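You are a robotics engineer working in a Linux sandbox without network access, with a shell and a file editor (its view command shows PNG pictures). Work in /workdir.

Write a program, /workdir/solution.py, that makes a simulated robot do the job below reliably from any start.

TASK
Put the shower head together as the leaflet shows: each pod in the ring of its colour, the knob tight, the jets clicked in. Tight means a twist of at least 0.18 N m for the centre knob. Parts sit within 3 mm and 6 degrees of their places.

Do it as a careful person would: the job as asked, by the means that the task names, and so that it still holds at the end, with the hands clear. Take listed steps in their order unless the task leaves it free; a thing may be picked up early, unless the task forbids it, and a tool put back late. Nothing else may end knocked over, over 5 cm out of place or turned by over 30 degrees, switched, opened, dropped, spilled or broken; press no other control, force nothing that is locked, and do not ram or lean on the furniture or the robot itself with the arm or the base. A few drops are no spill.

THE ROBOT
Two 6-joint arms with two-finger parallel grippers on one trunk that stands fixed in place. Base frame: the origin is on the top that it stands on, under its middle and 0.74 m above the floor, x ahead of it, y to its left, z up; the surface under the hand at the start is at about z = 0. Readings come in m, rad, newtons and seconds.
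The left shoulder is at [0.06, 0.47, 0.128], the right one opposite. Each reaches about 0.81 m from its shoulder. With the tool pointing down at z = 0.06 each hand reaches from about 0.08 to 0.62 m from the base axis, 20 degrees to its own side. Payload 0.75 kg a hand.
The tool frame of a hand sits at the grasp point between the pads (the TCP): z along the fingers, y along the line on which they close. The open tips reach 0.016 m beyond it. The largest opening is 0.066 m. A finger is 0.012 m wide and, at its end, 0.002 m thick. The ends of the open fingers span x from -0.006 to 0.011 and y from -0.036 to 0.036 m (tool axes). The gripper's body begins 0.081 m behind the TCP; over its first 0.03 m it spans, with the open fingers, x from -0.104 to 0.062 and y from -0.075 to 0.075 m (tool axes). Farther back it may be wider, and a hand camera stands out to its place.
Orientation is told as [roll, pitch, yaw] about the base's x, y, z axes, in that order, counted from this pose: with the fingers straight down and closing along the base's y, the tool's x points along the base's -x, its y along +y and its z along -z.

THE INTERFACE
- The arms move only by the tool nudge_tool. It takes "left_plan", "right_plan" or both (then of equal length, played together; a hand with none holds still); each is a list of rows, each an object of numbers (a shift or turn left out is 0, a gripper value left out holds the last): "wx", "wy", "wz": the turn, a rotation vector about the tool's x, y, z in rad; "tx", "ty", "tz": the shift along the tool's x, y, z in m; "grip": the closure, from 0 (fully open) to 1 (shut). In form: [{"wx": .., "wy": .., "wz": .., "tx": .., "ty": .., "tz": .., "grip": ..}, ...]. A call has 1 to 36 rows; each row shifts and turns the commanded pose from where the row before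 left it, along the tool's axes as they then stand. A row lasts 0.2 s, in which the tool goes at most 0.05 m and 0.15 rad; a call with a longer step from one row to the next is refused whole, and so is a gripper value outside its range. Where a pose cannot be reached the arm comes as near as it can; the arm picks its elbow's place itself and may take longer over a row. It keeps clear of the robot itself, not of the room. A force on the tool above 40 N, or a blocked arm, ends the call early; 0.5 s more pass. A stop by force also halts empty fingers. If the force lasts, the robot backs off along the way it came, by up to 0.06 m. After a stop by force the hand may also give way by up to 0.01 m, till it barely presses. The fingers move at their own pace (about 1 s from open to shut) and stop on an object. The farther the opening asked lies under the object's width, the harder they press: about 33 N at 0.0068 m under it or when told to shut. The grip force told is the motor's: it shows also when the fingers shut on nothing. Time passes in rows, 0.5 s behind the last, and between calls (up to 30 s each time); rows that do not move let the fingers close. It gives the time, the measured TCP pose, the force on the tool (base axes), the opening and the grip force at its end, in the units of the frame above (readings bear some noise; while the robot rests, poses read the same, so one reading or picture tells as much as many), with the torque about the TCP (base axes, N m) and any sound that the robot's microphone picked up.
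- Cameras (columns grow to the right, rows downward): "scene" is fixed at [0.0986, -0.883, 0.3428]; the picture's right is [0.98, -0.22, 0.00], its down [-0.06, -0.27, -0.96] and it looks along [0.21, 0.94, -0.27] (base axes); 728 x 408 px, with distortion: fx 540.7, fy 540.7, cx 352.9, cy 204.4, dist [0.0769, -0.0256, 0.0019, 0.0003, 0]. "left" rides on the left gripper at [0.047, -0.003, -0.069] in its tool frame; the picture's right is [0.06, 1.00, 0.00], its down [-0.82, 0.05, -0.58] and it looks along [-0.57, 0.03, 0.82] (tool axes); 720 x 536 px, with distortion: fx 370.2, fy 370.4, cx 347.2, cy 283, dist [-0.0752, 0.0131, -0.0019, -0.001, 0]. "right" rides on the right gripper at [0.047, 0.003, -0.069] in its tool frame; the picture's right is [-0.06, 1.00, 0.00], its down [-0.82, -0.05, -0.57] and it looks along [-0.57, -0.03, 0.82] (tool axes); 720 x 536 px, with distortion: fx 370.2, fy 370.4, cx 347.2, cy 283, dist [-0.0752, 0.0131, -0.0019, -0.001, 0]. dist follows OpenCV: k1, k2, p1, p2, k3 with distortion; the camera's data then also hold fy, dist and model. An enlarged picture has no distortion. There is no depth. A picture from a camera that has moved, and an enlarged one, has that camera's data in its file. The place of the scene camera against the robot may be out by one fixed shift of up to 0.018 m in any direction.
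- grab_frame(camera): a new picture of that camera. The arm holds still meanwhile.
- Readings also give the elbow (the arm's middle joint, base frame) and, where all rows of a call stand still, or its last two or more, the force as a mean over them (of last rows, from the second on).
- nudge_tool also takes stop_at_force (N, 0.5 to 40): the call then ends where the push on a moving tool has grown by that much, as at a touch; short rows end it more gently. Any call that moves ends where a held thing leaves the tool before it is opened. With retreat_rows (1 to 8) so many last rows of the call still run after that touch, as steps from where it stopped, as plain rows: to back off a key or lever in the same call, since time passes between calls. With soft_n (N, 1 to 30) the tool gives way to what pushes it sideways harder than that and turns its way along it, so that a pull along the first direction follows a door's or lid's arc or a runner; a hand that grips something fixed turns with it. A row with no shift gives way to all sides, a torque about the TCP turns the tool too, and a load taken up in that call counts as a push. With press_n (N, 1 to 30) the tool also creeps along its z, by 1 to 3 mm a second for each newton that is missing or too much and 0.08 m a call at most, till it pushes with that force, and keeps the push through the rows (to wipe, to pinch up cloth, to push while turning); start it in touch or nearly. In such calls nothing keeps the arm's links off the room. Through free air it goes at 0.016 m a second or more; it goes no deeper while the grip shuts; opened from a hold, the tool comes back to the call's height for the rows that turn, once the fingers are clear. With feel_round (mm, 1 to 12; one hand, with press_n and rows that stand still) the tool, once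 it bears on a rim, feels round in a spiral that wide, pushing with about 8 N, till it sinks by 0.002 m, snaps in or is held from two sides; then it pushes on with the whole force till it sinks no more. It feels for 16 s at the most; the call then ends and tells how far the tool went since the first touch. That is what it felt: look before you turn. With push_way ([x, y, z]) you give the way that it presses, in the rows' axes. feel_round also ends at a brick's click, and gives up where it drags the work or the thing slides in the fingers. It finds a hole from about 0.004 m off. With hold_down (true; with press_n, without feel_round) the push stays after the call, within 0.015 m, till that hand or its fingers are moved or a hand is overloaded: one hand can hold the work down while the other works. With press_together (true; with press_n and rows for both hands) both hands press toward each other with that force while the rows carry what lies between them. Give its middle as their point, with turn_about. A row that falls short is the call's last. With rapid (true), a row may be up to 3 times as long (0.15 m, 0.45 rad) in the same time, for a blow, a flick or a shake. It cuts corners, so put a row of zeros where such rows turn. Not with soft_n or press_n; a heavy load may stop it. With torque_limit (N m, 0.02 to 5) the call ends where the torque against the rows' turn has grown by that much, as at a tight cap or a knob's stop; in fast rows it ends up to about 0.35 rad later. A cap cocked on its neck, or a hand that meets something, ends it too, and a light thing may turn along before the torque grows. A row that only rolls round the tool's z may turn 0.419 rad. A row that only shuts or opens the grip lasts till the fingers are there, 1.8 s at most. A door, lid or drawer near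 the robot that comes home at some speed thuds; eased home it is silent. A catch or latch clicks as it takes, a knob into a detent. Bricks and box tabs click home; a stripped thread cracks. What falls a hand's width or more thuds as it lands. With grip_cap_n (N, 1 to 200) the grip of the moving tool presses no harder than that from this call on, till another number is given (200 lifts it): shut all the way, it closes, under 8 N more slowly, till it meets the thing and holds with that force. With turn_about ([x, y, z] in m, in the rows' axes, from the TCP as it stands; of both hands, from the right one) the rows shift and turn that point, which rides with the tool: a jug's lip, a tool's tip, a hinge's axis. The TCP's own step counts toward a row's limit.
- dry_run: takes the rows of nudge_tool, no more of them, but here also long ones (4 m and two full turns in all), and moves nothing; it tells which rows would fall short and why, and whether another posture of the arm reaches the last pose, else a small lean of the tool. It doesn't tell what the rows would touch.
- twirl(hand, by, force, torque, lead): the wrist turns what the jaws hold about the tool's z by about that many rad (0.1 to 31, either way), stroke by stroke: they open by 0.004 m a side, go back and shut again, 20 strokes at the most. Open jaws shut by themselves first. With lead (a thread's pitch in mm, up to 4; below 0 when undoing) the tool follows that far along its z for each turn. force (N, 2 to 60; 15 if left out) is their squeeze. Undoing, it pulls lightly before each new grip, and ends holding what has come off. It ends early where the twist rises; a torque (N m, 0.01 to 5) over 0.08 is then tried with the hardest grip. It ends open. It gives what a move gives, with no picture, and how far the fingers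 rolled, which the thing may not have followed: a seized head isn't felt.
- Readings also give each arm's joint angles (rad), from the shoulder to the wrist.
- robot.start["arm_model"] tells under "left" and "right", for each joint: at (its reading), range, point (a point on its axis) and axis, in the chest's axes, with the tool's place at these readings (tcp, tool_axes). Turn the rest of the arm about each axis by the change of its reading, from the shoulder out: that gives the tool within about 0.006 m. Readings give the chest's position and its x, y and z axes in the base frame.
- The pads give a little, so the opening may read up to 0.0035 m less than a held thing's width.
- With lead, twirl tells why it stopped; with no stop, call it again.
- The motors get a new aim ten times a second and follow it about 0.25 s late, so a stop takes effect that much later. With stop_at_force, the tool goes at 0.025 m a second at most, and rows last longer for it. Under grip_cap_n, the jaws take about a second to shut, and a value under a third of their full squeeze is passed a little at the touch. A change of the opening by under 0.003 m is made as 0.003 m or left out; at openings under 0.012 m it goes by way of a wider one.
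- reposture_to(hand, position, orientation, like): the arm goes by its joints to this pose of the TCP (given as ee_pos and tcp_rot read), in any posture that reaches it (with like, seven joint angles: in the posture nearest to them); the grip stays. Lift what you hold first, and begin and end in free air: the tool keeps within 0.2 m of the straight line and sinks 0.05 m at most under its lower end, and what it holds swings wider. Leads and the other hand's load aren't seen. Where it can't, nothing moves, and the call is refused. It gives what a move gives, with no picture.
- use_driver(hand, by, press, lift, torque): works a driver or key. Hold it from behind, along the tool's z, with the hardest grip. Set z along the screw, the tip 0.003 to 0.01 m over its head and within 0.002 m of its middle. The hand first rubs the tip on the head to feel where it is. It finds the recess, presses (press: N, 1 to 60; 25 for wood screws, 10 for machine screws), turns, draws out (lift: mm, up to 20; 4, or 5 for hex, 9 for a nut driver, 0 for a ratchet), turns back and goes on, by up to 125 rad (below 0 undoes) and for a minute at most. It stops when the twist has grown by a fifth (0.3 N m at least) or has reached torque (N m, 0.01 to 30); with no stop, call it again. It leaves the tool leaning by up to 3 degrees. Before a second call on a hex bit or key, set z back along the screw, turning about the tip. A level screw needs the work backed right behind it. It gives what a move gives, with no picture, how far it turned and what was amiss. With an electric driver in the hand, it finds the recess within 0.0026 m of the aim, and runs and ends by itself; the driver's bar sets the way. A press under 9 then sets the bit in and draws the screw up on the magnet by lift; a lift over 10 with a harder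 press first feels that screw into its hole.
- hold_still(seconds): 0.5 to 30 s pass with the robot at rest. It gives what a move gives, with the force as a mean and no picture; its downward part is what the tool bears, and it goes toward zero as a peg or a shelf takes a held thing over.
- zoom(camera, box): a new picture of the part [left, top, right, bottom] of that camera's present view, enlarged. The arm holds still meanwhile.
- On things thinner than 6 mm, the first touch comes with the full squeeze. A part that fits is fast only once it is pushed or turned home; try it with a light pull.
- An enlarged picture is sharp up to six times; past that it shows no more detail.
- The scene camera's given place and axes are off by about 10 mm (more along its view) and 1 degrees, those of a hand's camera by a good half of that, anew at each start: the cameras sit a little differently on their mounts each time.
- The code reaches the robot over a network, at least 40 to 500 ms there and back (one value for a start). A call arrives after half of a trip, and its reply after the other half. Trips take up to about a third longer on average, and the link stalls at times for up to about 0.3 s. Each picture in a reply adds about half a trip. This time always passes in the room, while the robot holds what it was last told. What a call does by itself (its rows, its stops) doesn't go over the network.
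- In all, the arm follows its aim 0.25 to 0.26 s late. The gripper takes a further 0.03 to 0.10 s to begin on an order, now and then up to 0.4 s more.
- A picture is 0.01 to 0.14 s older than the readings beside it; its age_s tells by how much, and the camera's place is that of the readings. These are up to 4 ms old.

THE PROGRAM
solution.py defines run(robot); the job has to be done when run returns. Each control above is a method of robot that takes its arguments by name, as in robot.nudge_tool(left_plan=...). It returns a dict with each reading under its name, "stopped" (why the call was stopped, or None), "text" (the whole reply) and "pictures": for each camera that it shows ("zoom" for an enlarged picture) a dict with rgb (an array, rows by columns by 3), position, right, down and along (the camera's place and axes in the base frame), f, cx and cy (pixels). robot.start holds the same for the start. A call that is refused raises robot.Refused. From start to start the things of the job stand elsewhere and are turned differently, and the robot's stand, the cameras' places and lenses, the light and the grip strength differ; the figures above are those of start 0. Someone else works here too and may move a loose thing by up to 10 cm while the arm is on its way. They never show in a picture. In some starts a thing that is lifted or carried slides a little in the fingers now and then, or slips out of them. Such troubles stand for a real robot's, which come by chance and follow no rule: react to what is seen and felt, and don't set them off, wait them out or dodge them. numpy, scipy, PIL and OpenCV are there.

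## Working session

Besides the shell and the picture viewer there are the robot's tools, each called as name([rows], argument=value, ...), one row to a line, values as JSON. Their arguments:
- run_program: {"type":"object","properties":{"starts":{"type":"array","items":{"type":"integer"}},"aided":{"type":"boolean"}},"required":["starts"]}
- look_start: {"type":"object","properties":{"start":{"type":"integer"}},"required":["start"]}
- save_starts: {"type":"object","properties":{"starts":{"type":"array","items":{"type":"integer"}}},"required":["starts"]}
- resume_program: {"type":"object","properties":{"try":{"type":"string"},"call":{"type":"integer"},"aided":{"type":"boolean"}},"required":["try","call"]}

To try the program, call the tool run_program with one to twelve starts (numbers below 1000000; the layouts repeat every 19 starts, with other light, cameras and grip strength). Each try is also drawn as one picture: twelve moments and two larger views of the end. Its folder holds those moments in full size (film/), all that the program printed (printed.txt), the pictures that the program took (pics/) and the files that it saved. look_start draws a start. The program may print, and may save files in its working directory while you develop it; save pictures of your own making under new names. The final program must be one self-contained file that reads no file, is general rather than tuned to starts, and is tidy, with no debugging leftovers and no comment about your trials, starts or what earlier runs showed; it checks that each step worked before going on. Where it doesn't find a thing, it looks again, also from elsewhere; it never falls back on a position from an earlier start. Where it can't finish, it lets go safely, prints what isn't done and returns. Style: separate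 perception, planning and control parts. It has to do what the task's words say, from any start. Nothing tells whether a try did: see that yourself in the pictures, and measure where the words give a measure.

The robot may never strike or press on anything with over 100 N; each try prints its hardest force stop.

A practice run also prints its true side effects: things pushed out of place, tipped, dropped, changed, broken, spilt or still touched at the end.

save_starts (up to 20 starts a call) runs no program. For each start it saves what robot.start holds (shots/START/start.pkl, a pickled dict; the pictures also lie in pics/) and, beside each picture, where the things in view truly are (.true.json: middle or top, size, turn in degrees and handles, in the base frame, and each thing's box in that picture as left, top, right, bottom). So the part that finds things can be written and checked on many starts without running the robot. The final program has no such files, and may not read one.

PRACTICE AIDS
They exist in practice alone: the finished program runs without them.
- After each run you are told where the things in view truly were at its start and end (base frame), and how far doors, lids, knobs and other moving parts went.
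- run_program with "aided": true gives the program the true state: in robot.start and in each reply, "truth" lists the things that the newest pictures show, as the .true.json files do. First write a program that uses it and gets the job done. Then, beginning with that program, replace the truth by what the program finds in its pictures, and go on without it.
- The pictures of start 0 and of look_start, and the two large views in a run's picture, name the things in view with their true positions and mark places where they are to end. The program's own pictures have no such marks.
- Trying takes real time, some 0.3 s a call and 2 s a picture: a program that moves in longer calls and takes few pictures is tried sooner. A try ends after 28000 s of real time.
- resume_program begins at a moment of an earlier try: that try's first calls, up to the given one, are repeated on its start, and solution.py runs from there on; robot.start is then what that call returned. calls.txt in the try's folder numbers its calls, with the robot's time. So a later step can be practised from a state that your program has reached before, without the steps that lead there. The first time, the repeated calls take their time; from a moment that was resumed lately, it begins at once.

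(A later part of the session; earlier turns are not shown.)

run_program(starts=[0,1,3,5,9,11], aided=true)

```text
start 0: the program ran to its end; ended at 1866 s after 711 calls; force stops 1, the hardest at 47 N; side effects: none; picture: runs/017_start0/film.png
truly, at the start (base frame, m): clay bead pod middle [0.229, 0.215, 0.02], turned -23.0 degrees; mineral bead pod middle [0.274, 0.014, 0.02], turned 134.0 degrees; carbon bead pod middle [0.212, 0.065, 0.012], turned 143.0 degrees; flow limiter middle [0.468, 0.138, 0.02], turned 24.0 degrees; channel plate middle [0.475, 0.25, 0.02], turned -6.0 degrees; massage rotor middle [0.408, 0.14, 0.018], turned 179.0 degrees; spray plate middle [0.373, -0.225, 0.019], turned 25.0 degrees; jet nozzle middle [0.275, -0.21, 0.022], turned -90.0 degrees; jet nozzle middle [0.268, -0.146, 0.02], turned -169.0 degrees; jet nozzle middle [0.23, -0.21, 0.02], turned 62.0 degrees; jet nozzle middle [0.468, -0.323, 0.02], turned -142.0 degrees; centre knob middle [0.453, -0.377, 0.021], turned -150.0 degrees; shower head body middle [0.354, -0.07, 0.044], turned -90.0 degrees; shower head parts board middle [0.36, -0.07, 0.015], turned -90.0 degrees; shower head leaflet middle [0.618, -0.173, 0.133], turned -88.0 degrees; small yellow t-shirt middle [0.295, 0.417, 0.03], its own corners (two of the hem, then the upper outer ends) [[0.241, 0.401, 0.001], [0.254, 0.463, 0.001], [0.277, 0.512, 0.001], [0.34, 0.399, 0.001]], the middle of its top edge [0.283, 0.468, 0.033], 21% lying open
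truly, at the end (base frame, m): mineral bead pod middle [0.443, -0.071, 0.026], turned 58.0 degrees; flow limiter middle [0.386, -0.071, 0.026], turned 1.0 degrees; channel plate middle [0.415, -0.071, 0.042], turned -90.0 degrees; massage rotor middle [0.414, -0.071, 0.044], turned 164.0 degrees; spray plate middle [0.415, -0.07, 0.058], turned -90.0 degrees; jet nozzle middle [0.391, -0.094, 0.059], turned -90.0 degrees; jet nozzle middle [0.439, -0.094, 0.059], turned -116.0 degrees; jet nozzle middle [0.391, -0.046, 0.059], turned 104.0 degrees; jet nozzle middle [0.439, -0.046, 0.059], turned 128.0 degrees; centre knob middle [0.415, -0.071, 0.073], turned 162.0 degrees; small yellow t-shirt middle [0.295, 0.417, 0.03], its own corners (two of the hem, then the upper outer ends) [[0.241, 0.401, 0.001], [0.254, 0.463, 0.001], [0.277, 0.512, 0.001], [0.34, 0.399, 0.001]], the middle of its top edge [0.283, 0.468, 0.033], 21% lying open; hand towel middle [0.116, -0.659, 0.433], its own corners [[-0.005, -0.662, 0.305], [0.234, -0.669, 0.307], [0.232, -0.646, 0.315], [-0.002, -0.651, 0.316]], 6% lying open; shower head body middle [0.354, -0.07, 0.044], turned -90.0 degrees; shower head parts board middle [0.36, -0.07, 0.015], turned -90.0 degrees; shower head leaflet middle [0.618, -0.173, 0.133], turned -88.0 degrees
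87 -0.13] [2.4, 0.9, 34.2] slant 0
[659 p154]    press 26 [ 0.58  0.67 -0.63] [2.6, 2.9, 37.3] slant 0
[660 p154]   >> ['stopped in row 3 (right hand): the force on the tool passed its limit at 47 N (the readings are from after the stop); the commanded pose is now the measured one']
[667 p156]    bowl 0.88 [ 0.15  0.05 -0.39] 0.02 heading -0.16
[667 p156] seat check jet score 0.81 col 0.92 [391.09 -96.75  59.84] tilt 0.5 | truth off [ 0.09 -2.75  0.84] tilt 0 
[667 p156]    off seat [0.01 0.07 0.27] 0.53
[667 p156] ===== jet t=2334 clock=1736.6
[671 p158] inspect right jet score 0.89 col 0.93 [ 267.94 -148.48   20.86] tilt 0.3 | truth off [-0.06 -2.48  0.86] tilt 0 bear 1.2
[671 p158] errand right SEAT merit -0.6 open 27 psi 0 slant 0 t=2344
[673 p159]   hover 0.64 [-0.4  0.2  0. ]
[675 p159]     line_up [ 1.24  1.11 -0.23] yaw 0.08 elbow 1.68
[676 p159]     line_up [0.12 0.31 0.14] yaw 0.08 elbow 1.68
[678 p159]   closed in [0.47 0.43 0.17]
[679 p159]   gap 11.6 13.0 32.6 [ 0.32  0.24 -0.34]
[682 p160]   in hand 0.87 [ 3.47  0.   15.15] -> [ 3.12 -0.21 14.86] axis [ -0.04   0.   -57.3 ] -> [ -0.33  -0.07 -57.29]
[684 p160]     line_up [1.02 2.05 1.33] yaw 0.07 elbow 0.83
[685 p160]     line_up [ 0.32 -0.98 -1.47] yaw 0.22 elbow 0.84
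[686 p160]     line_up [ 0.06  0.06 -0.17] yaw 0.15 elbow 0.84
[687 p161]   in hand 0.85 [ 3.12 -0.21 14.86] -> [ 3.12 -0.21 14.87] axis [ -0.33  -0.07 -57.29] -> [ -0.31  -0.06 -57.29]
[688 p161]    sunk [0.37 0.83 1.89] [1.2, 0.1, 6.9]
[689 p161]    pushed [0.04 0.29 1.59] [0.0, 0.5, 14.3]
[696 p163]    bowl 0.85 [-0.19 -0.17  0.56] -0.14 heading -0.30
[696 p163] seat check jet score 0.80 col 0.88 [438.76 -97.24  61.98] tilt 0.2 | truth off [-0.24 -3.24  1.98] tilt 0 
[696 p163]    off seat [-0.13 -0.15  1.53] 0.30
[696 p163] ===== fasten t=2442 clock=1815.5
[699 p163]     line_up [1.47 1.23 0.66] yaw -0.04 elbow 0.80
[700 p163]     line_up [0.83 1.22 0.05] yaw 0.02 elbow 0.80
[701 p163]     line_up [ 0.14 -0.   -0.25] yaw 0.15 elbow 0.81
[703 p163]    press 6 [-0.02 -0.04  0.94] [1.5, 1.5, 13.7] slant 0
[704 p163]    press 10 [-0.31 -0.29  0.52] [2.0, 1.6, 17.5] slant 0
[705 p163]   >> ['heard: snap']
[705 p163]    press 14 [-0.03 -0.38 -0.39] [3.2, 3.3, 20.6] slant 0
[711 p165]    bowl 0.90 [-0.26 -0.05 -0.35] -0.18 heading -0.47
[711 p165] seat check jet score 0.76 col 0.78 [438.64 -97.18  60.39] tilt 0.3 | truth off [-0.36 -3.18  1.39] tilt 0 
[711 p165]    off seat [0.02 0.08 0.28] 0.54
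The shower head is put together.

start 1: the program ran to its end; ended at 1997 s after 760 calls; force stops 0; side effects: none; picture: runs/017_start1/film.png
truly, at the start (base frame, m): clay bead pod middle [0.229, 0.204, 0.02], turned 124.0 degrees; mineral bead pod middle [0.192, 0.089, 0.008], turned 20.0 degrees; carbon bead pod middle [0.191, 0.161, 0.008], turned -8.0 degrees; flow limiter middle [0.412, -0.185, 0.02], turned -135.0 degrees; channel plate middle [0.382, 0.218, 0.02], turned -54.0 degrees; massage rotor middle [0.326, 0.032, 0.018], turned -173.0 degrees; spray plate middle [0.367, -0.28, 0.019], turned 153.0 degrees; jet nozzle middle [0.325, 0.111, 0.02], turned 97.0 degrees; jet nozzle middle [0.272, -0.166, 0.02], turned -58.0 degrees; jet nozzle middle [0.275, -0.3, 0.022], turned -90.0 degrees; jet nozzle middle [0.275, -0.345, 0.022], turned -90.0 degrees; centre knob middle [0.337, -0.387, 0.021], turned -13.0 degrees; small yellow t-shirt middle [0.295, 0.417, 0.03], its own corners (two of the hem, then the upper outer ends) [[0.241, 0.401, 0.001], [0.254, 0.463, 0.001], [0.277, 0.512, 0.001], [0.34, 0.399, 0.001]], the middle of its top edge [0.283, 0.468, 0.033], 21% lying open; shower head body middle [0.354, -0.07, 0.044], turned -90.0 degrees; shower head parts board middle [0.36, -0.07, 0.015], turned -90.0 degrees
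truly, at the end (base frame, m): channel plate middle [0.416, -0.071, 0.042], turned -90.0 degrees; spray plate middle [0.416, -0.07, 0.058], turned -91.0 degrees; jet nozzle middle [0.391, -0.094, 0.059], turned 90.0 degrees; jet nozzle middle [0.44, -0.095, 0.059], turned 2.0 degrees; jet nozzle middle [0.392, -0.046, 0.059], turned -27.0 degrees; jet nozzle middle [0.44, -0.047, 0.059], turned -90.0 degrees; centre knob middle [0.416, -0.07, 0.073], turned -23.0 degrees; small yellow t-shirt middle [0.295, 0.417, 0.03], its own corners (two of the hem, then the upper outer ends) [[0.241, 0.401, 0.001], [0.254, 0.463, 0.001], [0.277, 0.512, 0.001], [0.34, 0.399, 0.001]], the middle of its top edge [0.283, 0.468, 0.033], 21% lying open; shower head body middle [0.354, -0.07, 0.044], turned -90.0 degrees; shower head parts board middle [0.36, -0.07, 0.015], turned -90.0 degrees

[707 p165]    press 14 [-0.52 -0.14 -0.05] [0.3, 0.5, 20.9] slant 1
[708 p165]    press 18 [-0.55 -0.25 -0.05] [0.9, 1.5, 23.5] slant 1
[709 p165]    press 22 [-0.55 -0.31 -0.13] [1.9, 4.1, 35.7] slant 1
[710 p165]    press 26 [-0.55 -0.31 -0.13] [0.9, 1.7, 37.1] slant 1
[711 p165]    press 30 [-0.45 -0.61 -0.04] [0.5, 2.8, 39.6] slant 1
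[717 p167]    bowl 0.87 [-0.31 -0.34 -0.39] 0.06 heading -1.27
[717 p167] seat check jet score 0.80 col 0.92 [390.71 -92.13  61.93] tilt 2.9 | truth off [-0.29  1.87  2.93] tilt 0 
[717 p167]    off seat [0.12 0.64 0.24] 2.50
[717 p167] ===== jet t=2509 clock=1874.1
[721 p169] inspect right jet score 0.86 col 0.92 [ 272.05 -163.74   21.83] tilt 0.5 | truth off [0.05 2.26 1.83] tilt 0 bear 0.6
[721 p169] errand right SEAT merit -0.5 open 27 psi 0 slant 0 t=2519
[723 p170]   hover 0.65 [0.  0.4 0. ]
[725 p170]     line_up [ 1.08  1.05 -0.61] yaw -0.09 elbow 1.72
[726 p170]     line_up [0.44 0.33 0.29] yaw -0.13 elbow 1.72
[728 p170]   closed in [ 0.09 -0.07  0.38]
[729 p170]   gap 11.7 13.0 27.9 [-0.13  0.22 -0.21]
[732 p171]   in hand 0.88 [ 2.78  0.   15.29] -> [ 2.82  0.41 15.09] axis [  0.   -0.  -57.3] -> [  0.06   0.13 -57.3 ]
[734 p171]     line_up [1.25 1.95 0.94] yaw -0.17 elbow 0.81
[735 p171]     line_up [ 0.44 -0.96 -1.26] yaw 0.16 elbow 0.82
[736 p171]     line_up [ 0.24 -0.17 -0.45] yaw -0.19 elbow 0.82
[737 p172]   in hand 0.87 [ 2.82  0.41 15.09] -> [ 2.89  0.44 15.01] axis [  0.06   0.13 -57.3 ] -> [ -0.1   -0.08 -57.3 ]
[738 p172]    sunk [0.34 0.77 3.64] [-1.2, -1.3, 11.3]
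[739 p172]    pushed [-0.45  0.32  1.55] [-0.1, -0.7, 11.5]
[746 p174]    bowl 0.87 [0.18 0.07 0.04] 0.11 heading -1.16
[746 p174] seat check jet score 0.79 col 0.81 [438.82 -93.06  63.71] tilt 0.3 | truth off [-0.18  0.94  3.71] tilt 0 
[746 p174]    off seat [-0.13  0.3   1.49] 0.41
[746 p174] ===== fasten t=2606 clock=1953.5
[749 p174]     line_up [1.13 1.3  1.37] yaw -0.17 elbow 0.79
[750 p174]     line_up [ 0.09 -0.07 -2.43] yaw -0.07 elbow 0.80
[752 p174]    press 6 [ 0.11 -0.26  1.17] [1.6, 0.7, 15.2] slant 1
[753 p174]    press 10 [ 0.11 -0.36  1.17] [0.7, 0.8, 16.0] slant 1
[754 p174]   >> ['heard: snap']
[754 p174]    press 14 [ 0.3  -0.66  0.47] [0.6, 0.8, 19.1] slant 1
[760 p176]    bowl 0.88 [ 0.09  0.36 -0.02] -0.01 heading -1.17
[760 p176] seat check jet score 0.70 col 0.67 [439.01 -92.98  62.53] tilt 0.9 | truth off [-0.99  2.02  3.53] tilt 0 
[760 p176]    off seat [0.04 0.08 0.33] 0.27
The shower head is put together.

start 3: the program ran to its end; ended at 2254 s after 795 calls; force stops 1, the hardest at 40 N; side effects: none; picture: runs/017_start3/film.png
truly, at the start (base frame, m): clay bead pod middle [0.271, 0.093, 0.02], turned -173.0 degrees; mineral bead pod middle [0.199, 0.294, 0.008], turned 173.0 degrees; carbon bead pod middle [0.198, 0.253, 0.008], turned 152.0 degrees; flow limiter middle [0.326, 0.058, 0.02], turned -75.0 degrees; channel plate middle [0.295, 0.235, 0.02], turned 5.0 degrees; massage rotor middle [0.467, 0.183, 0.018], turned 30.0 degrees; spray plate middle [0.405, -0.175, 0.019], turned -90.0 degrees; jet nozzle middle [0.316, 0.093, 0.02], turned -90.0 degrees; jet nozzle middle [0.271, -0.126, 0.02], turned 73.0 degrees; jet nozzle middle [0.21, -0.159, 0.006], turned -90.0 degrees; jet nozzle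 middle [0.306, -0.246, 0.02], turned 6.0 degrees; centre knob middle [0.344, -0.317, 0.021], turned -58.0 degrees; shower head body middle [0.354, -0.02, 0.044], turned -90.0 degrees; shower head parts board middle [0.36, -0.02, 0.015], turned -90.0 degrees; shower head leaflet middle [0.617, -0.031, 0.133], turned -90.0 degrees; small yellow t-shirt middle [0.295, 0.467, 0.03], its own corners (two of the hem, then the upper outer ends) [[0.241, 0.451, 0.001], [0.254, 0.513, 0.001], [0.277, 0.562, 0.001], [0.34, 0.449, 0.001]], the middle of its top edge [0.283, 0.518, 0.033], 21% lying open
truly, at the end (base frame, m): clay bead pod middle [0.417, -0.048, 0.026], turned -147.0 degrees; flow limiter middle [0.388, -0.02, 0.026], turned 8.0 degrees; channel plate middle [0.417, -0.02, 0.042], turned -91.0 degrees; massage rotor middle [0.417, -0.02, 0.044], turned 69.0 degrees; spray plate middle [0.416, -0.02, 0.058], turned -91.0 degrees; jet nozzle middle [0.441, 0.004, 0.059], turned -102.0 degrees; jet nozzle middle [0.393, 0.004, 0.059], turned 120.0 degrees; jet nozzle middle [0.44, -0.044, 0.059], turned 24.0 degrees; jet nozzle middle [0.392, -0.044, 0.059], turned 7.0 degrees; centre knob middle [0.417, -0.02, 0.075], turned -119.0 degrees; small yellow t-shirt middle [0.295, 0.467, 0.03], its own corners (two of the hem, then the upper outer ends) [[0.241, 0.451, 0.001], [0.254, 0.513, 0.001], [0.277, 0.562, 0.001], [0.34, 0.449, 0.001]], the middle of its top edge [0.283, 0.518, 0.033], 21% lying open; shower head body middle [0.355, -0.02, 0.044], turned -90.0 degrees; shower head parts board middle [0.36, -0.02, 0.015], turned -90.0 degrees
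-49.32] -> [ 29.03   2.62 -49.33]
[741 p173]     line_up [ 1.39  1.64 -0.04] yaw -0.17 elbow 1.45
[742 p173]     line_up [0.03 0.12 0.55] yaw 0.23 elbow 1.46
[743 p174]   in hand 0.84 [ 1.25 -0.17 19.22] -> [ 1.25 -0.17 19.23] axis [ 29.03   2.62 -49.33] -> [ 29.01   2.68 -49.34]
[744 p174]    sunk [-0.06  0.21 -0.41] [1.2, 1.0, 7.7]
[745 p174]    pushed [-0.16  0.21 -0.41] [1.3, 1.3, 6.3]
[752 p176] inspect right jet score 0.87 col 0.60 [ 172.01 -132.54    6.86] tilt 0.4 | truth off [-2.99  1.46 -1.14] tilt 0 bear 0.5
[752 p176] errand right SEAT merit -2.5 open 27 psi 10 slant 10 t=2744
[754 p177]   hover 0.69 [-0.4  0.   0. ]
[756 p177]     line_up [ 0.92  0.89 -1.1 ] yaw 0.15 elbow 1.96
[757 p177]     line_up [-0.51  0.24 -1.2 ] yaw 0.27 elbow 1.96
[759 p177]   closed in [-1.01  1.16 -0.21]
[760 p177]   gap 11.6 13.0 32.9 [-0.95  0.73 -0.74]
[763 p178]   in hand 0.88 [ 4.02  0.   16.32] -> [ 4.01  0.23 16.19] axis [ -9.93  -0.   -56.43] -> [-10.02   0.86 -56.41]
[765 p178]     line_up [ 1.78 -0.17  0.4 ] yaw 0.12 elbow 0.68
[766 p178]     line_up [ 0.62  0.66 -1.81] yaw -0.09 elbow 0.70
[768 p178]     line_up [-1.   1.3  0.3] yaw 0.33 elbow 0.70
[769 p178]     line_up [ 0.73 -0.69 -2.33] yaw -0.33 elbow 0.70
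[770 p178]     line_up [-0.14 -0.25 -2.33] yaw -0.12 elbow 0.71
[771 p179]   in hand 0.88 [ 4.01  0.23 16.19] -> [ 4.21  0.29 15.8 ] axis [-10.02   0.86 -56.41] -> [-10.18   0.43 -56.38]
[772 p179]    sunk [0.35 0.33 1.27] [1.3, 1.0, 9.7]
[773 p179]    pushed [0.03 0.35 1.18] [3.6, 2.3, 13.0]
[780 p181]    bowl 0.81 [-0.15 -0.2  -0.01] 0.87 heading -0.22
[780 p181] seat check jet score 0.77 col 0.49 [436.95 -41.01  59.59] tilt 0.7 | truth off [-4.05  2.99 -0.41] tilt 0 
[780 p181]    off seat [-0.12  0.33  1.6 ] 0.78
[780 p181] ===== fasten t=2860 clock=2205.8
[783 p181]     line_up [1.13 0.21 1.01] yaw -0.41 elbow 0.76
[784 p181]     line_up [-0.08  0.85 -0.19] yaw -0.43 elbow 0.77
[786 p181]    press 6 [-0.14  0.75  2.01] [-1.0, -1.4, 15.2] slant 10
[787 p181]    press 10 [-0.76  0.49  1.81] [-0.6, -0.5, 15.9] slant 10
[788 p181]    press 14 [-1.08  0.27  1.42] [-0.6, -0.8, 19.0] slant 10
[789 p181]   >> ['heard: snap']
[789 p181]    press 18 [-0.85  0.28  0.51] [0.5, 0.1, 27.1] slant 10
[795 p183]    bowl 0.84 [ 0.   -0.21 -0.01] -0.04 heading -0.26
[795 p183] seat check jet score 0.75 col 0.63 [436.91 -41.51  58.45] tilt 0.4 | truth off [-3.09  2.49 -0.55] tilt 0 
[795 p183]    off seat [-0.13 -0.02  0.47] 0.55
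The shower head is put together.

start 5: the program ran to its end; ended at 1885 s after 648 calls; force stops 0; side effects: none; picture: runs/017_start5/film.png
truly, at the start (base frame, m): clay bead pod middle [0.199, 0.219, 0.011], turned 93.0 degrees; mineral bead pod middle [0.204, 0.055, 0.008], turned -172.0 degrees; carbon bead pod middle [0.191, 0.118, 0.008], turned -13.0 degrees; flow limiter middle [0.349, -0.147, 0.02], turned 105.0 degrees; channel plate middle [0.379, 0.169, 0.02], turned 158.0 degrees; massage rotor middle [0.417, 0.051, 0.018], turned 85.0 degrees; spray plate middle [0.426, -0.238, 0.019], turned 116.0 degrees; jet nozzle middle [0.383, -0.142, 0.02], turned 94.0 degrees; jet nozzle middle [0.189, -0.233, 0.008], turned -154.0 degrees; jet nozzle middle [0.206, -0.192, 0.008], turned -91.0 degrees; jet nozzle middle [0.325, -0.346, 0.02], turned -69.0 degrees; centre knob middle [0.453, -0.344, 0.021], turned 27.0 degrees; shower head body middle [0.354, -0.07, 0.044], turned -90.0 degrees; shower head parts board middle [0.36, -0.07, 0.015], turned -90.0 degrees; shower head leaflet middle [0.614, -0.049, 0.133], turned -88.0 degrees; small yellow t-shirt middle [0.295, 0.417, 0.03], its own corners (two of the hem, then the upper outer ends) [[0.241, 0.401, 0.001], [0.253, 0.463, 0.001], [0.277, 0.513, 0.001], [0.34, 0.399, 0.001]], the middle of its top edge [0.283, 0.468, 0.033], 21% lying open
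truly, at the end (base frame, m): flow limiter middle [0.387, -0.07, 0.026], turned 60.0 degrees; channel plate middle [0.416, -0.071, 0.042], turned -90.0 degrees; massage rotor middle [0.415, -0.071, 0.044], turned 85.0 degrees; spray plate middle [0.416, -0.071, 0.058], turned -91.0 degrees; jet nozzle middle [0.44, -0.047, 0.059], turned 98.0 degrees; jet nozzle middle [0.392, -0.094, 0.059], turned -154.0 degrees; jet nozzle middle [0.44, -0.095, 0.059], turned -21.0 degrees; jet nozzle middle [0.392, -0.046, 0.059], turned 4.0 degrees; centre knob middle [0.416, -0.07, 0.073], turned -15.0 degrees; small yellow t-shirt middle [0.295, 0.417, 0.03], its own corners (two of the hem, then the upper outer ends) [[0.241, 0.401, 0.001], [0.253, 0.463, 0.001], [0.277, 0.513, 0.001], [0.34, 0.399, 0.001]], the middle of its top edge [0.283, 0.468, 0.033], 21% lying open; hand towel middle [0.116, -0.658, 0.433], its own corners [[-0.005, -0.662, 0.305], [0.234, -0.669, 0.307], [0.232, -0.646, 0.315], [-0.002, -0.651, 0.316]], 6% lying open; shower head body middle [0.355, -0.07, 0.044], turned -90.0 degrees; shower head parts board middle [0.36, -0.07, 0.015], turned -90.0 degrees
 1.37] [0.9, 1.7, 15.1] slant 0
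[596 p143]   >> ['heard: snap']
[596 p143]    press 14 [-0.49  0.02  0.07] [1.3, 1.9, 26.2] slant 0
[602 p145]    bowl 0.76 [ 0.06  0.32 -0.18] -0.01 heading -0.24
[602 p145] seat check jet score 0.68 col 0.94 [394.14 -94.1   58.59] tilt 1.9 | truth off [ 2.14 -0.1  -0.41] tilt 0 
[602 p145]    off seat [0.19 0.5  0.51] 1.91
[602 p145] ===== jet t=2289 clock=1727.4
[606 p147] inspect right jet score 0.88 col 0.75 [ 208.52 -191.98    7.8 ] tilt 0.3 | truth off [ 2.52  0.02 -0.2 ] tilt 0 bear 0.8
[606 p147] errand right SEAT merit -1.4 open 27 psi 0 slant 0 t=2300
[608 p148]   hover 0.60 [-0.2  0.   0. ]
[610 p148]     line_up [ 0.87  1.05 -0.77] yaw 0.04 elbow 1.96
[611 p148]     line_up [-0.01  0.61  0.13] yaw -0.08 elbow 1.97
[613 p148]   closed in [-0.21  0.3   0.31]
[614 p148]   gap 11.3 13.0 28.1 [-0.74 -0.05  0.02]
[617 p149]   in hand 0.85 [ 2.56  0.   15.51] -> [ 2.41 -0.18 14.99] axis [ -0.01  -0.   -57.3 ] -> [ -0.29  -0.01 -57.3 ]
[619 p149]     line_up [ 1.32  1.31 -0.93] yaw -0.17 elbow 0.80
[620 p149]     line_up [0.03 1.82 2.28] yaw -0.05 elbow 0.80
[621 p149]     line_up [ 0.53 -1.   -1.61] yaw -0.17 elbow 0.82
[622 p149]     line_up [-0.03 -1.29 -0.22] yaw 0.12 elbow 0.82
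[623 p149]     line_up [-0.35 -0.57  2.18] yaw -0.05 elbow 0.81
[624 p150]   in hand 0.84 [ 2.41 -0.18 14.99] -> [ 2.62 -0.21 14.78] axis [ -0.29  -0.01 -57.3 ] -> [ -0.67   0.34 -57.29]
[625 p150]    sunk [ 0.22 -0.05  2.28] [0.5, 0.5, 2.4]
[626 p150]    pushed [-0.13 -0.57  1.28] [1.9, 2.2, 11.1]
[633 p152]    bowl 0.81 [-0.08 -0.51  0.09] -0.35 heading -0.59
[633 p152] seat check jet score 0.67 col 0.83 [441.75 -95.31  59.98] tilt 0.1 | truth off [ 1.75 -0.31 -0.02] tilt 0 
[633 p152]    off seat [-0.06 -0.12  1.77] 0.15
[633 p152] ===== fasten t=2420 clock=1834.0
[636 p152]     line_up [0.59 1.38 2.08] yaw 0.16 elbow 0.77
[637 p152]     line_up [ 0.96 -0.06 -0.02] yaw 0.21 elbow 0.78
[639 p152]    press 6 [ 0.8  -0.32  1.18] [4.0, 2.7, 17.2] slant 0
[640 p152]    press 10 [ 0.57 -0.55  1.18] [2.5, 1.7, 17.4] slant 0
[641 p152]    press 14 [ 0.8  -0.97  0.88] [1.6, 1.2, 18.6] slant 0
[642 p152]   >> ['heard: snap']
[642 p152]    press 18 [ 0.87 -0.75  0.18] [0.4, -0.1, 27.8] slant 0
[648 p154]    bowl 0.81 [-0.13 -0.12 -0.07] -0.08 heading -0.67
[648 p154] seat check jet score 0.62 col 0.70 [441.7  -95.22  58.83] tilt 0.5 | truth off [ 1.7  -0.22 -0.17] tilt 0 
[648 p154]    off seat [0.02 0.19 0.69] 0.58
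The shower head is put together.

start 9: the program ran to its end; ended at 1889 s after 744 calls; force stops 1, the hardest at 42 N; side effects: none; picture: runs/017_start9/film.png
truly, at the start (base frame, m): clay bead pod middle [0.182, -0.176, 0.008], turned -177.0 degrees; mineral bead pod middle [0.212, 0.151, 0.012], turned 172.0 degrees; carbon bead pod middle [0.183, 0.058, 0.008], turned 126.0 degrees; flow limiter middle [0.379, 0.013, 0.02], turned -63.0 degrees; channel plate middle [0.42, 0.165, 0.02], turned -84.0 degrees; massage rotor middle [0.372, 0.075, 0.018], turned -90.0 degrees; spray plate middle [0.405, -0.225, 0.019], turned -90.0 degrees; jet nozzle middle [0.298, -0.217, 0.02], turned 35.0 degrees; jet nozzle middle [0.279, -0.418, 0.006], turned 40.0 degrees; jet nozzle middle [0.239, -0.194, 0.02], turned 115.0 degrees; jet nozzle middle [0.323, -0.304, 0.02], turned 123.0 degrees; centre knob middle [0.43, -0.36, 0.021], turned 2.0 degrees; shower head body middle [0.354, -0.07, 0.044], turned -90.0 degrees; shower head parts board middle [0.36, -0.07, 0.015], turned -90.0 degrees; shower head leaflet middle [0.619, -0.114, 0.133], turned -87.0 degrees
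truly, at the end (base frame, m): mineral bead pod middle [0.446, -0.07, 0.026], turned 138.0 degrees; flow limiter middle [0.388, -0.07, 0.026], turned 10.0 degrees; channel plate middle [0.417, -0.07, 0.042], turned -90.0 degrees; massage rotor middle [0.417, -0.069, 0.044], turned -90.0 degrees; spray plate middle [0.417, -0.07, 0.058], turned -90.0 degrees; jet nozzle middle [0.441, -0.046, 0.059], turned 35.0 degrees; jet nozzle middle [0.441, -0.094, 0.059], turned -180.0 degrees; jet nozzle middle [0.393, -0.094, 0.059], turned 115.0 degrees; jet nozzle middle [0.393, -0.046, 0.059], turned -171.0 degrees; centre knob middle [0.417, -0.07, 0.073], turned -17.0 degrees; small yellow t-shirt middle [0.295, 0.417, 0.03], its own corners (two of the hem, then the upper outer ends) [[0.241, 0.401, 0.001], [0.254, 0.463, 0.001], [0.277, 0.512, 0.001], [0.34, 0.399, 0.001]], the middle of its top edge [0.283, 0.468, 0.033], 21% lying open; hand towel middle [0.116, -0.659, 0.433], its own corners [[-0.005, -0.662, 0.305], [0.234, -0.669, 0.307], [0.232, -0.646, 0.315], [-0.002, -0.651, 0.316]], 6% lying open; shower head body middle [0.355, -0.07, 0.044], turned -90.0 degrees; shower head parts board middle [0.36, -0.07, 0.015], turned -90.0 degrees
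[689 p176]   in hand 0.89 [ 6.45  0.   16.44] -> [ 6.46  0.11 16.03] axis [-43.97  -0.   -36.74] -> [-43.91  -0.09 -36.81]
[691 p176]     line_up [ 0.6   2.13 -0.82] yaw -0.31 elbow 1.69
[693 p176]     line_up [ 0.41  0.45 -0.31] yaw -0.15 elbow 1.70
[694 p177]   in hand 0.89 [ 6.46  0.11 16.03] -> [ 6.48  0.12 16.01] axis [-43.91  -0.09 -36.81] -> [-43.94  -0.11 -36.77]
[695 p177]    sunk [0.75 0.75 0.86] [-0.9, 3.0, 7.7]
[696 p177]    pushed [0.69 0.61 0.95] [0.3, -0.2, 6.1]
[703 p179] inspect right jet score 0.86 col 0.91 [ 380.59 -329.66   20.22] tilt 0.3 | truth off [10.59  4.34  0.22] tilt 0 bear 1.2
[703 p179] errand right SEAT merit -0.9 open 27 psi 0 slant 0 t=2384
[705 p180]   hover 0.61 [-0.2 -0.4  0. ]
[707 p180]     line_up [ 1.05  1.3  -0.51] yaw -0.03 elbow 1.81
[708 p180]     line_up [ 1.21 -0.23 -0.29] yaw -0.14 elbow 1.81
[710 p180]   closed in [ 0.18 -0.5   0.07]
[711 p180]   gap 11.6 13.0 33.0 [-0.2  -1.   -0.52]
[714 p181]   in hand 0.84 [ 2.76  0.   14.98] -> [ 2.5   0.16 14.85] axis [  0.   -0.  -57.3] -> [  0.11  -1.45 -57.28]
[716 p181]     line_up [ 0.25  1.55 -1.46] yaw -0.10 elbow 0.77
[717 p181]     line_up [ 1.25 -0.83  2.11] yaw 0.14 elbow 0.78
[718 p181]     line_up [0.28 0.82 1.5 ] yaw 0.14 elbow 0.78
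[719 p182]   in hand 0.84 [ 2.5   0.16 14.85] -> [ 2.62  0.16 14.71] axis [  0.11  -1.45 -57.28] -> [ -0.12  -0.77 -57.29]
[720 p182]    sunk [0.65 0.61 3.48] [0.0, -0.2, 9.8]
[721 p182]    sunk [0.54 0.47 1.44] [-0.4, -0.9, 14.7]
[722 p182]    pushed [0.55 0.37 1.54] [0.7, 0.7, 12.9]
[729 p184]    bowl 0.87 [ 0.51  0.04 -0.15] 0.40 heading 0.51
[729 p184] seat check jet score 0.75 col 0.91 [448.01 -88.52  60.06] tilt 0.3 | truth off [7.01 5.48 0.06] tilt 0 
[729 p184]    off seat [-0.07 -0.01  1.7 ] 0.34
[729 p184] ===== fasten t=2483 clock=1843.2
[732 p184]     line_up [ 1.45 -0.26  1.28] yaw 0.29 elbow 0.69
[733 p184]     line_up [-0.18  0.77  0.69] yaw 0.18 elbow 0.70
[735 p184]    press 6 [-0.12  0.5   1.42] [3.6, 3.3, 15.8] slant 0
[736 p184]    press 10 [-0.28  0.5   1.5 ] [2.1, 3.2, 18.7] slant 0
[737 p184]    press 14 [-0.38  0.5   1.5 ] [1.7, 2.9, 19.2] slant 0
[738 p184]   >> ['heard: snap']
[738 p184]    press 18 [-0.26  0.49  0.9 ] [0.8, 1.1, 22.8] slant 0
[744 p186]    bowl 0.90 [-0.4  -0.   -0.19] -0.03 heading 0.48
[744 p186] seat check jet score 0.71 col 0.83 [447.72 -88.49  58.74] tilt 0.3 | truth off [ 6.72  5.51 -0.26] tilt 0 
[744 p186]    off seat [-0.01  0.07  0.57] 0.20
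The shower head is put together.

start 11: the program ran to its end; ended at 2057 s after 733 calls; force stops 0; side effects: none; picture: runs/017_start11/film.png
truly, at the start (base frame, m): clay bead pod middle [0.273, 0.126, 0.02], turned 22.0 degrees; mineral bead pod middle [0.177, 0.175, 0.008], turned 38.0 degrees; carbon bead pod middle [0.239, 0.197, 0.02], turned -78.0 degrees; flow limiter middle [0.319, 0.078, 0.02], turned -122.0 degrees; channel plate middle [0.399, 0.27, 0.018], turned 14.0 degrees; massage rotor middle [0.453, 0.022, 0.018], turned -95.0 degrees; spray plate middle [0.405, -0.225, 0.019], turned -90.0 degrees; jet nozzle middle [0.388, 0.018, 0.02], turned -75.0 degrees; jet nozzle middle [0.213, -0.206, 0.008], turned 107.0 degrees; jet nozzle middle [0.185, -0.234, 0.008], turned 95.0 degrees; jet nozzle middle [0.469, -0.386, 0.02], turned 153.0 degrees; centre knob middle [0.307, -0.409, 0.016], turned -19.0 degrees; shower head body middle [0.354, -0.07, 0.044], turned -90.0 degrees; shower head parts board middle [0.36, -0.07, 0.015], turned -90.0 degrees; shower head leaflet middle [0.616, -0.028, 0.133], turned -88.0 degrees; small yellow t-shirt middle [0.295, 0.417, 0.03], its own corners (two of the hem, then the upper outer ends) [[0.241, 0.401, 0.001], [0.254, 0.463, 0.001], [0.277, 0.512, 0.001], [0.34, 0.399, 0.001]], the middle of its top edge [0.283, 0.468, 0.033], 21% lying open
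truly, at the end (base frame, m): flow limiter middle [0.388, -0.07, 0.026], turned -10.0 degrees; channel plate middle [0.416, -0.07, 0.042], turned -91.0 degrees; massage rotor middle [0.416, -0.07, 0.044], turned -96.0 degrees; spray plate middle [0.417, -0.07, 0.058], turned -90.0 degrees; jet nozzle middle [0.441, -0.094, 0.059], turned -37.0 degrees; jet nozzle middle [0.393, -0.094, 0.059], turned 123.0 degrees; jet nozzle middle [0.393, -0.046, 0.059], turned 125.0 degrees; jet nozzle middle [0.441, -0.046, 0.059], turned -117.0 degrees; centre knob middle [0.417, -0.07, 0.073], turned 63.0 degrees; small yellow t-shirt middle [0.295, 0.417, 0.03], its own corners (two of the hem, then the upper outer ends) [[0.241, 0.401, 0.001], [0.254, 0.463, 0.001], [0.277, 0.512, 0.001], [0.34, 0.399, 0.001]], the middle of its top edge [0.283, 0.468, 0.033], 21% lying open; shower head body middle [0.355, -0.07, 0.044], turned -90.0 degrees; shower head parts board middle [0.36, -0.07, 0.015], turned -90.0 degrees
5] 1.18
[677 p157] ===== fasten t=2635 clock=1899.8
[680 p157]     line_up [1.54 1.04 0.  ] yaw -0.20 elbow 1.01
[681 p157]     line_up [-0.41  0.28  0.1 ] yaw 0.09 elbow 1.02
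[683 p157]    press 6 [-0.18  0.53  1.33] [-0.1, 1.5, 9.2] slant 0
[684 p157]    press 10 [-0.28  0.43  1.13] [-0.4, -0.1, 15.5] slant 0
[685 p157]    press 14 [-0.28  0.33  1.13] [-0.1, 1.4, 19.6] slant 0
[686 p157]   >> ['heard: snap']
[686 p157]    press 18 [-0.05  0.41  0.12] [2.3, 0.7, 22.2] slant 0
[692 p159]    bowl 0.75 [-0.12 -0.57 -0.36] -0.13 heading 0.26
[692 p159] seat check jet score 0.76 col 0.90 [386.64 -89.32  62.06] tilt 2.9 | truth off [-5.36  4.68  3.06] tilt 0 
[692 p159]    off seat [0.28 0.63 0.42] 2.94
[692 p159] ===== jet t=2690 clock=1941.1
[696 p161] inspect right jet score 0.92 col 0.91 [381.69  22.69  23.33] tilt 0.2 | truth off [-6.31  4.69  3.33] tilt 0 bear 1.0
[696 p161] errand right SEAT merit -2.5 open 27 psi 10 slant 10 t=2700
[698 p162]   hover 0.61 [-0.2  0.4  0. ]
[700 p162]     line_up [ 0.31  0.6  -0.37] yaw 0.10 elbow 0.71
[702 p162]   closed in [ 0.07 -0.2  -0.57]
[703 p162]   gap 11.3 13.0 32.1 [ 0.02  0.6  -1.68]
[706 p163]   in hand 0.88 [ 3.64  0.   15.43] -> [ 3.39  0.19 15.69] axis [ -9.99   0.   -56.42] -> [-10.08   0.32 -56.4 ]
[708 p163]     line_up [2.05 0.77 0.84] yaw -0.18 elbow 0.98
[709 p163]     line_up [-0.94  0.74  0.17] yaw 0.07 elbow 0.98
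[710 p163]     line_up [ 0.59  0.58 -0.25] yaw -0.16 elbow 0.99
[711 p164]   in hand 0.88 [ 3.39  0.19 15.69] -> [ 3.43  0.29 15.71] axis [-10.08   0.32 -56.4 ] -> [-10.34   0.02 -56.35]
[712 p164]    sunk [0.2  0.4  1.69] [-3.5, -1.5, 3.8]
[713 p164]    pushed [0.1  0.3  1.48] [0.6, 0.5, 9.1]
[720 p166]    bowl 0.91 [0.14 0.1  0.15] 0.25 heading 0.51
[720 p166] seat check jet score 0.76 col 0.85 [434.56 -89.32  63.68] tilt 0.8 | truth off [-6.44  4.68  3.68] tilt 0 
[720 p166]    off seat [-0.19 -0.18  1.5 ] 0.27
[720 p166] ===== fasten t=2782 clock=2014.5
[723 p166]     line_up [0.62 1.12 1.58] yaw -0.20 elbow 0.77
[724 p166]     line_up [1.08 0.12 0.12] yaw 0.03 elbow 0.77
[726 p166]    press 6 [1.58 0.47 1.11] [2.0, 1.9, 12.8] slant 0
[727 p166]   >> ['heard: snap']
[727 p166]    press 10 [1.29 0.43 0.29] [5.1, 4.8, 19.4] slant 0
[733 p168]    bowl 0.91 [-0.   -0.06  0.17] -0.06 heading 0.45
[733 p168] seat check jet score 0.68 col 0.79 [434.79 -89.21  62.75] tilt 0.8 | truth off [-6.21  4.79  3.75] tilt 0 
[733 p168]    off seat [0.07 0.07 0.4 ] 0.43
The shower head is put together.
```

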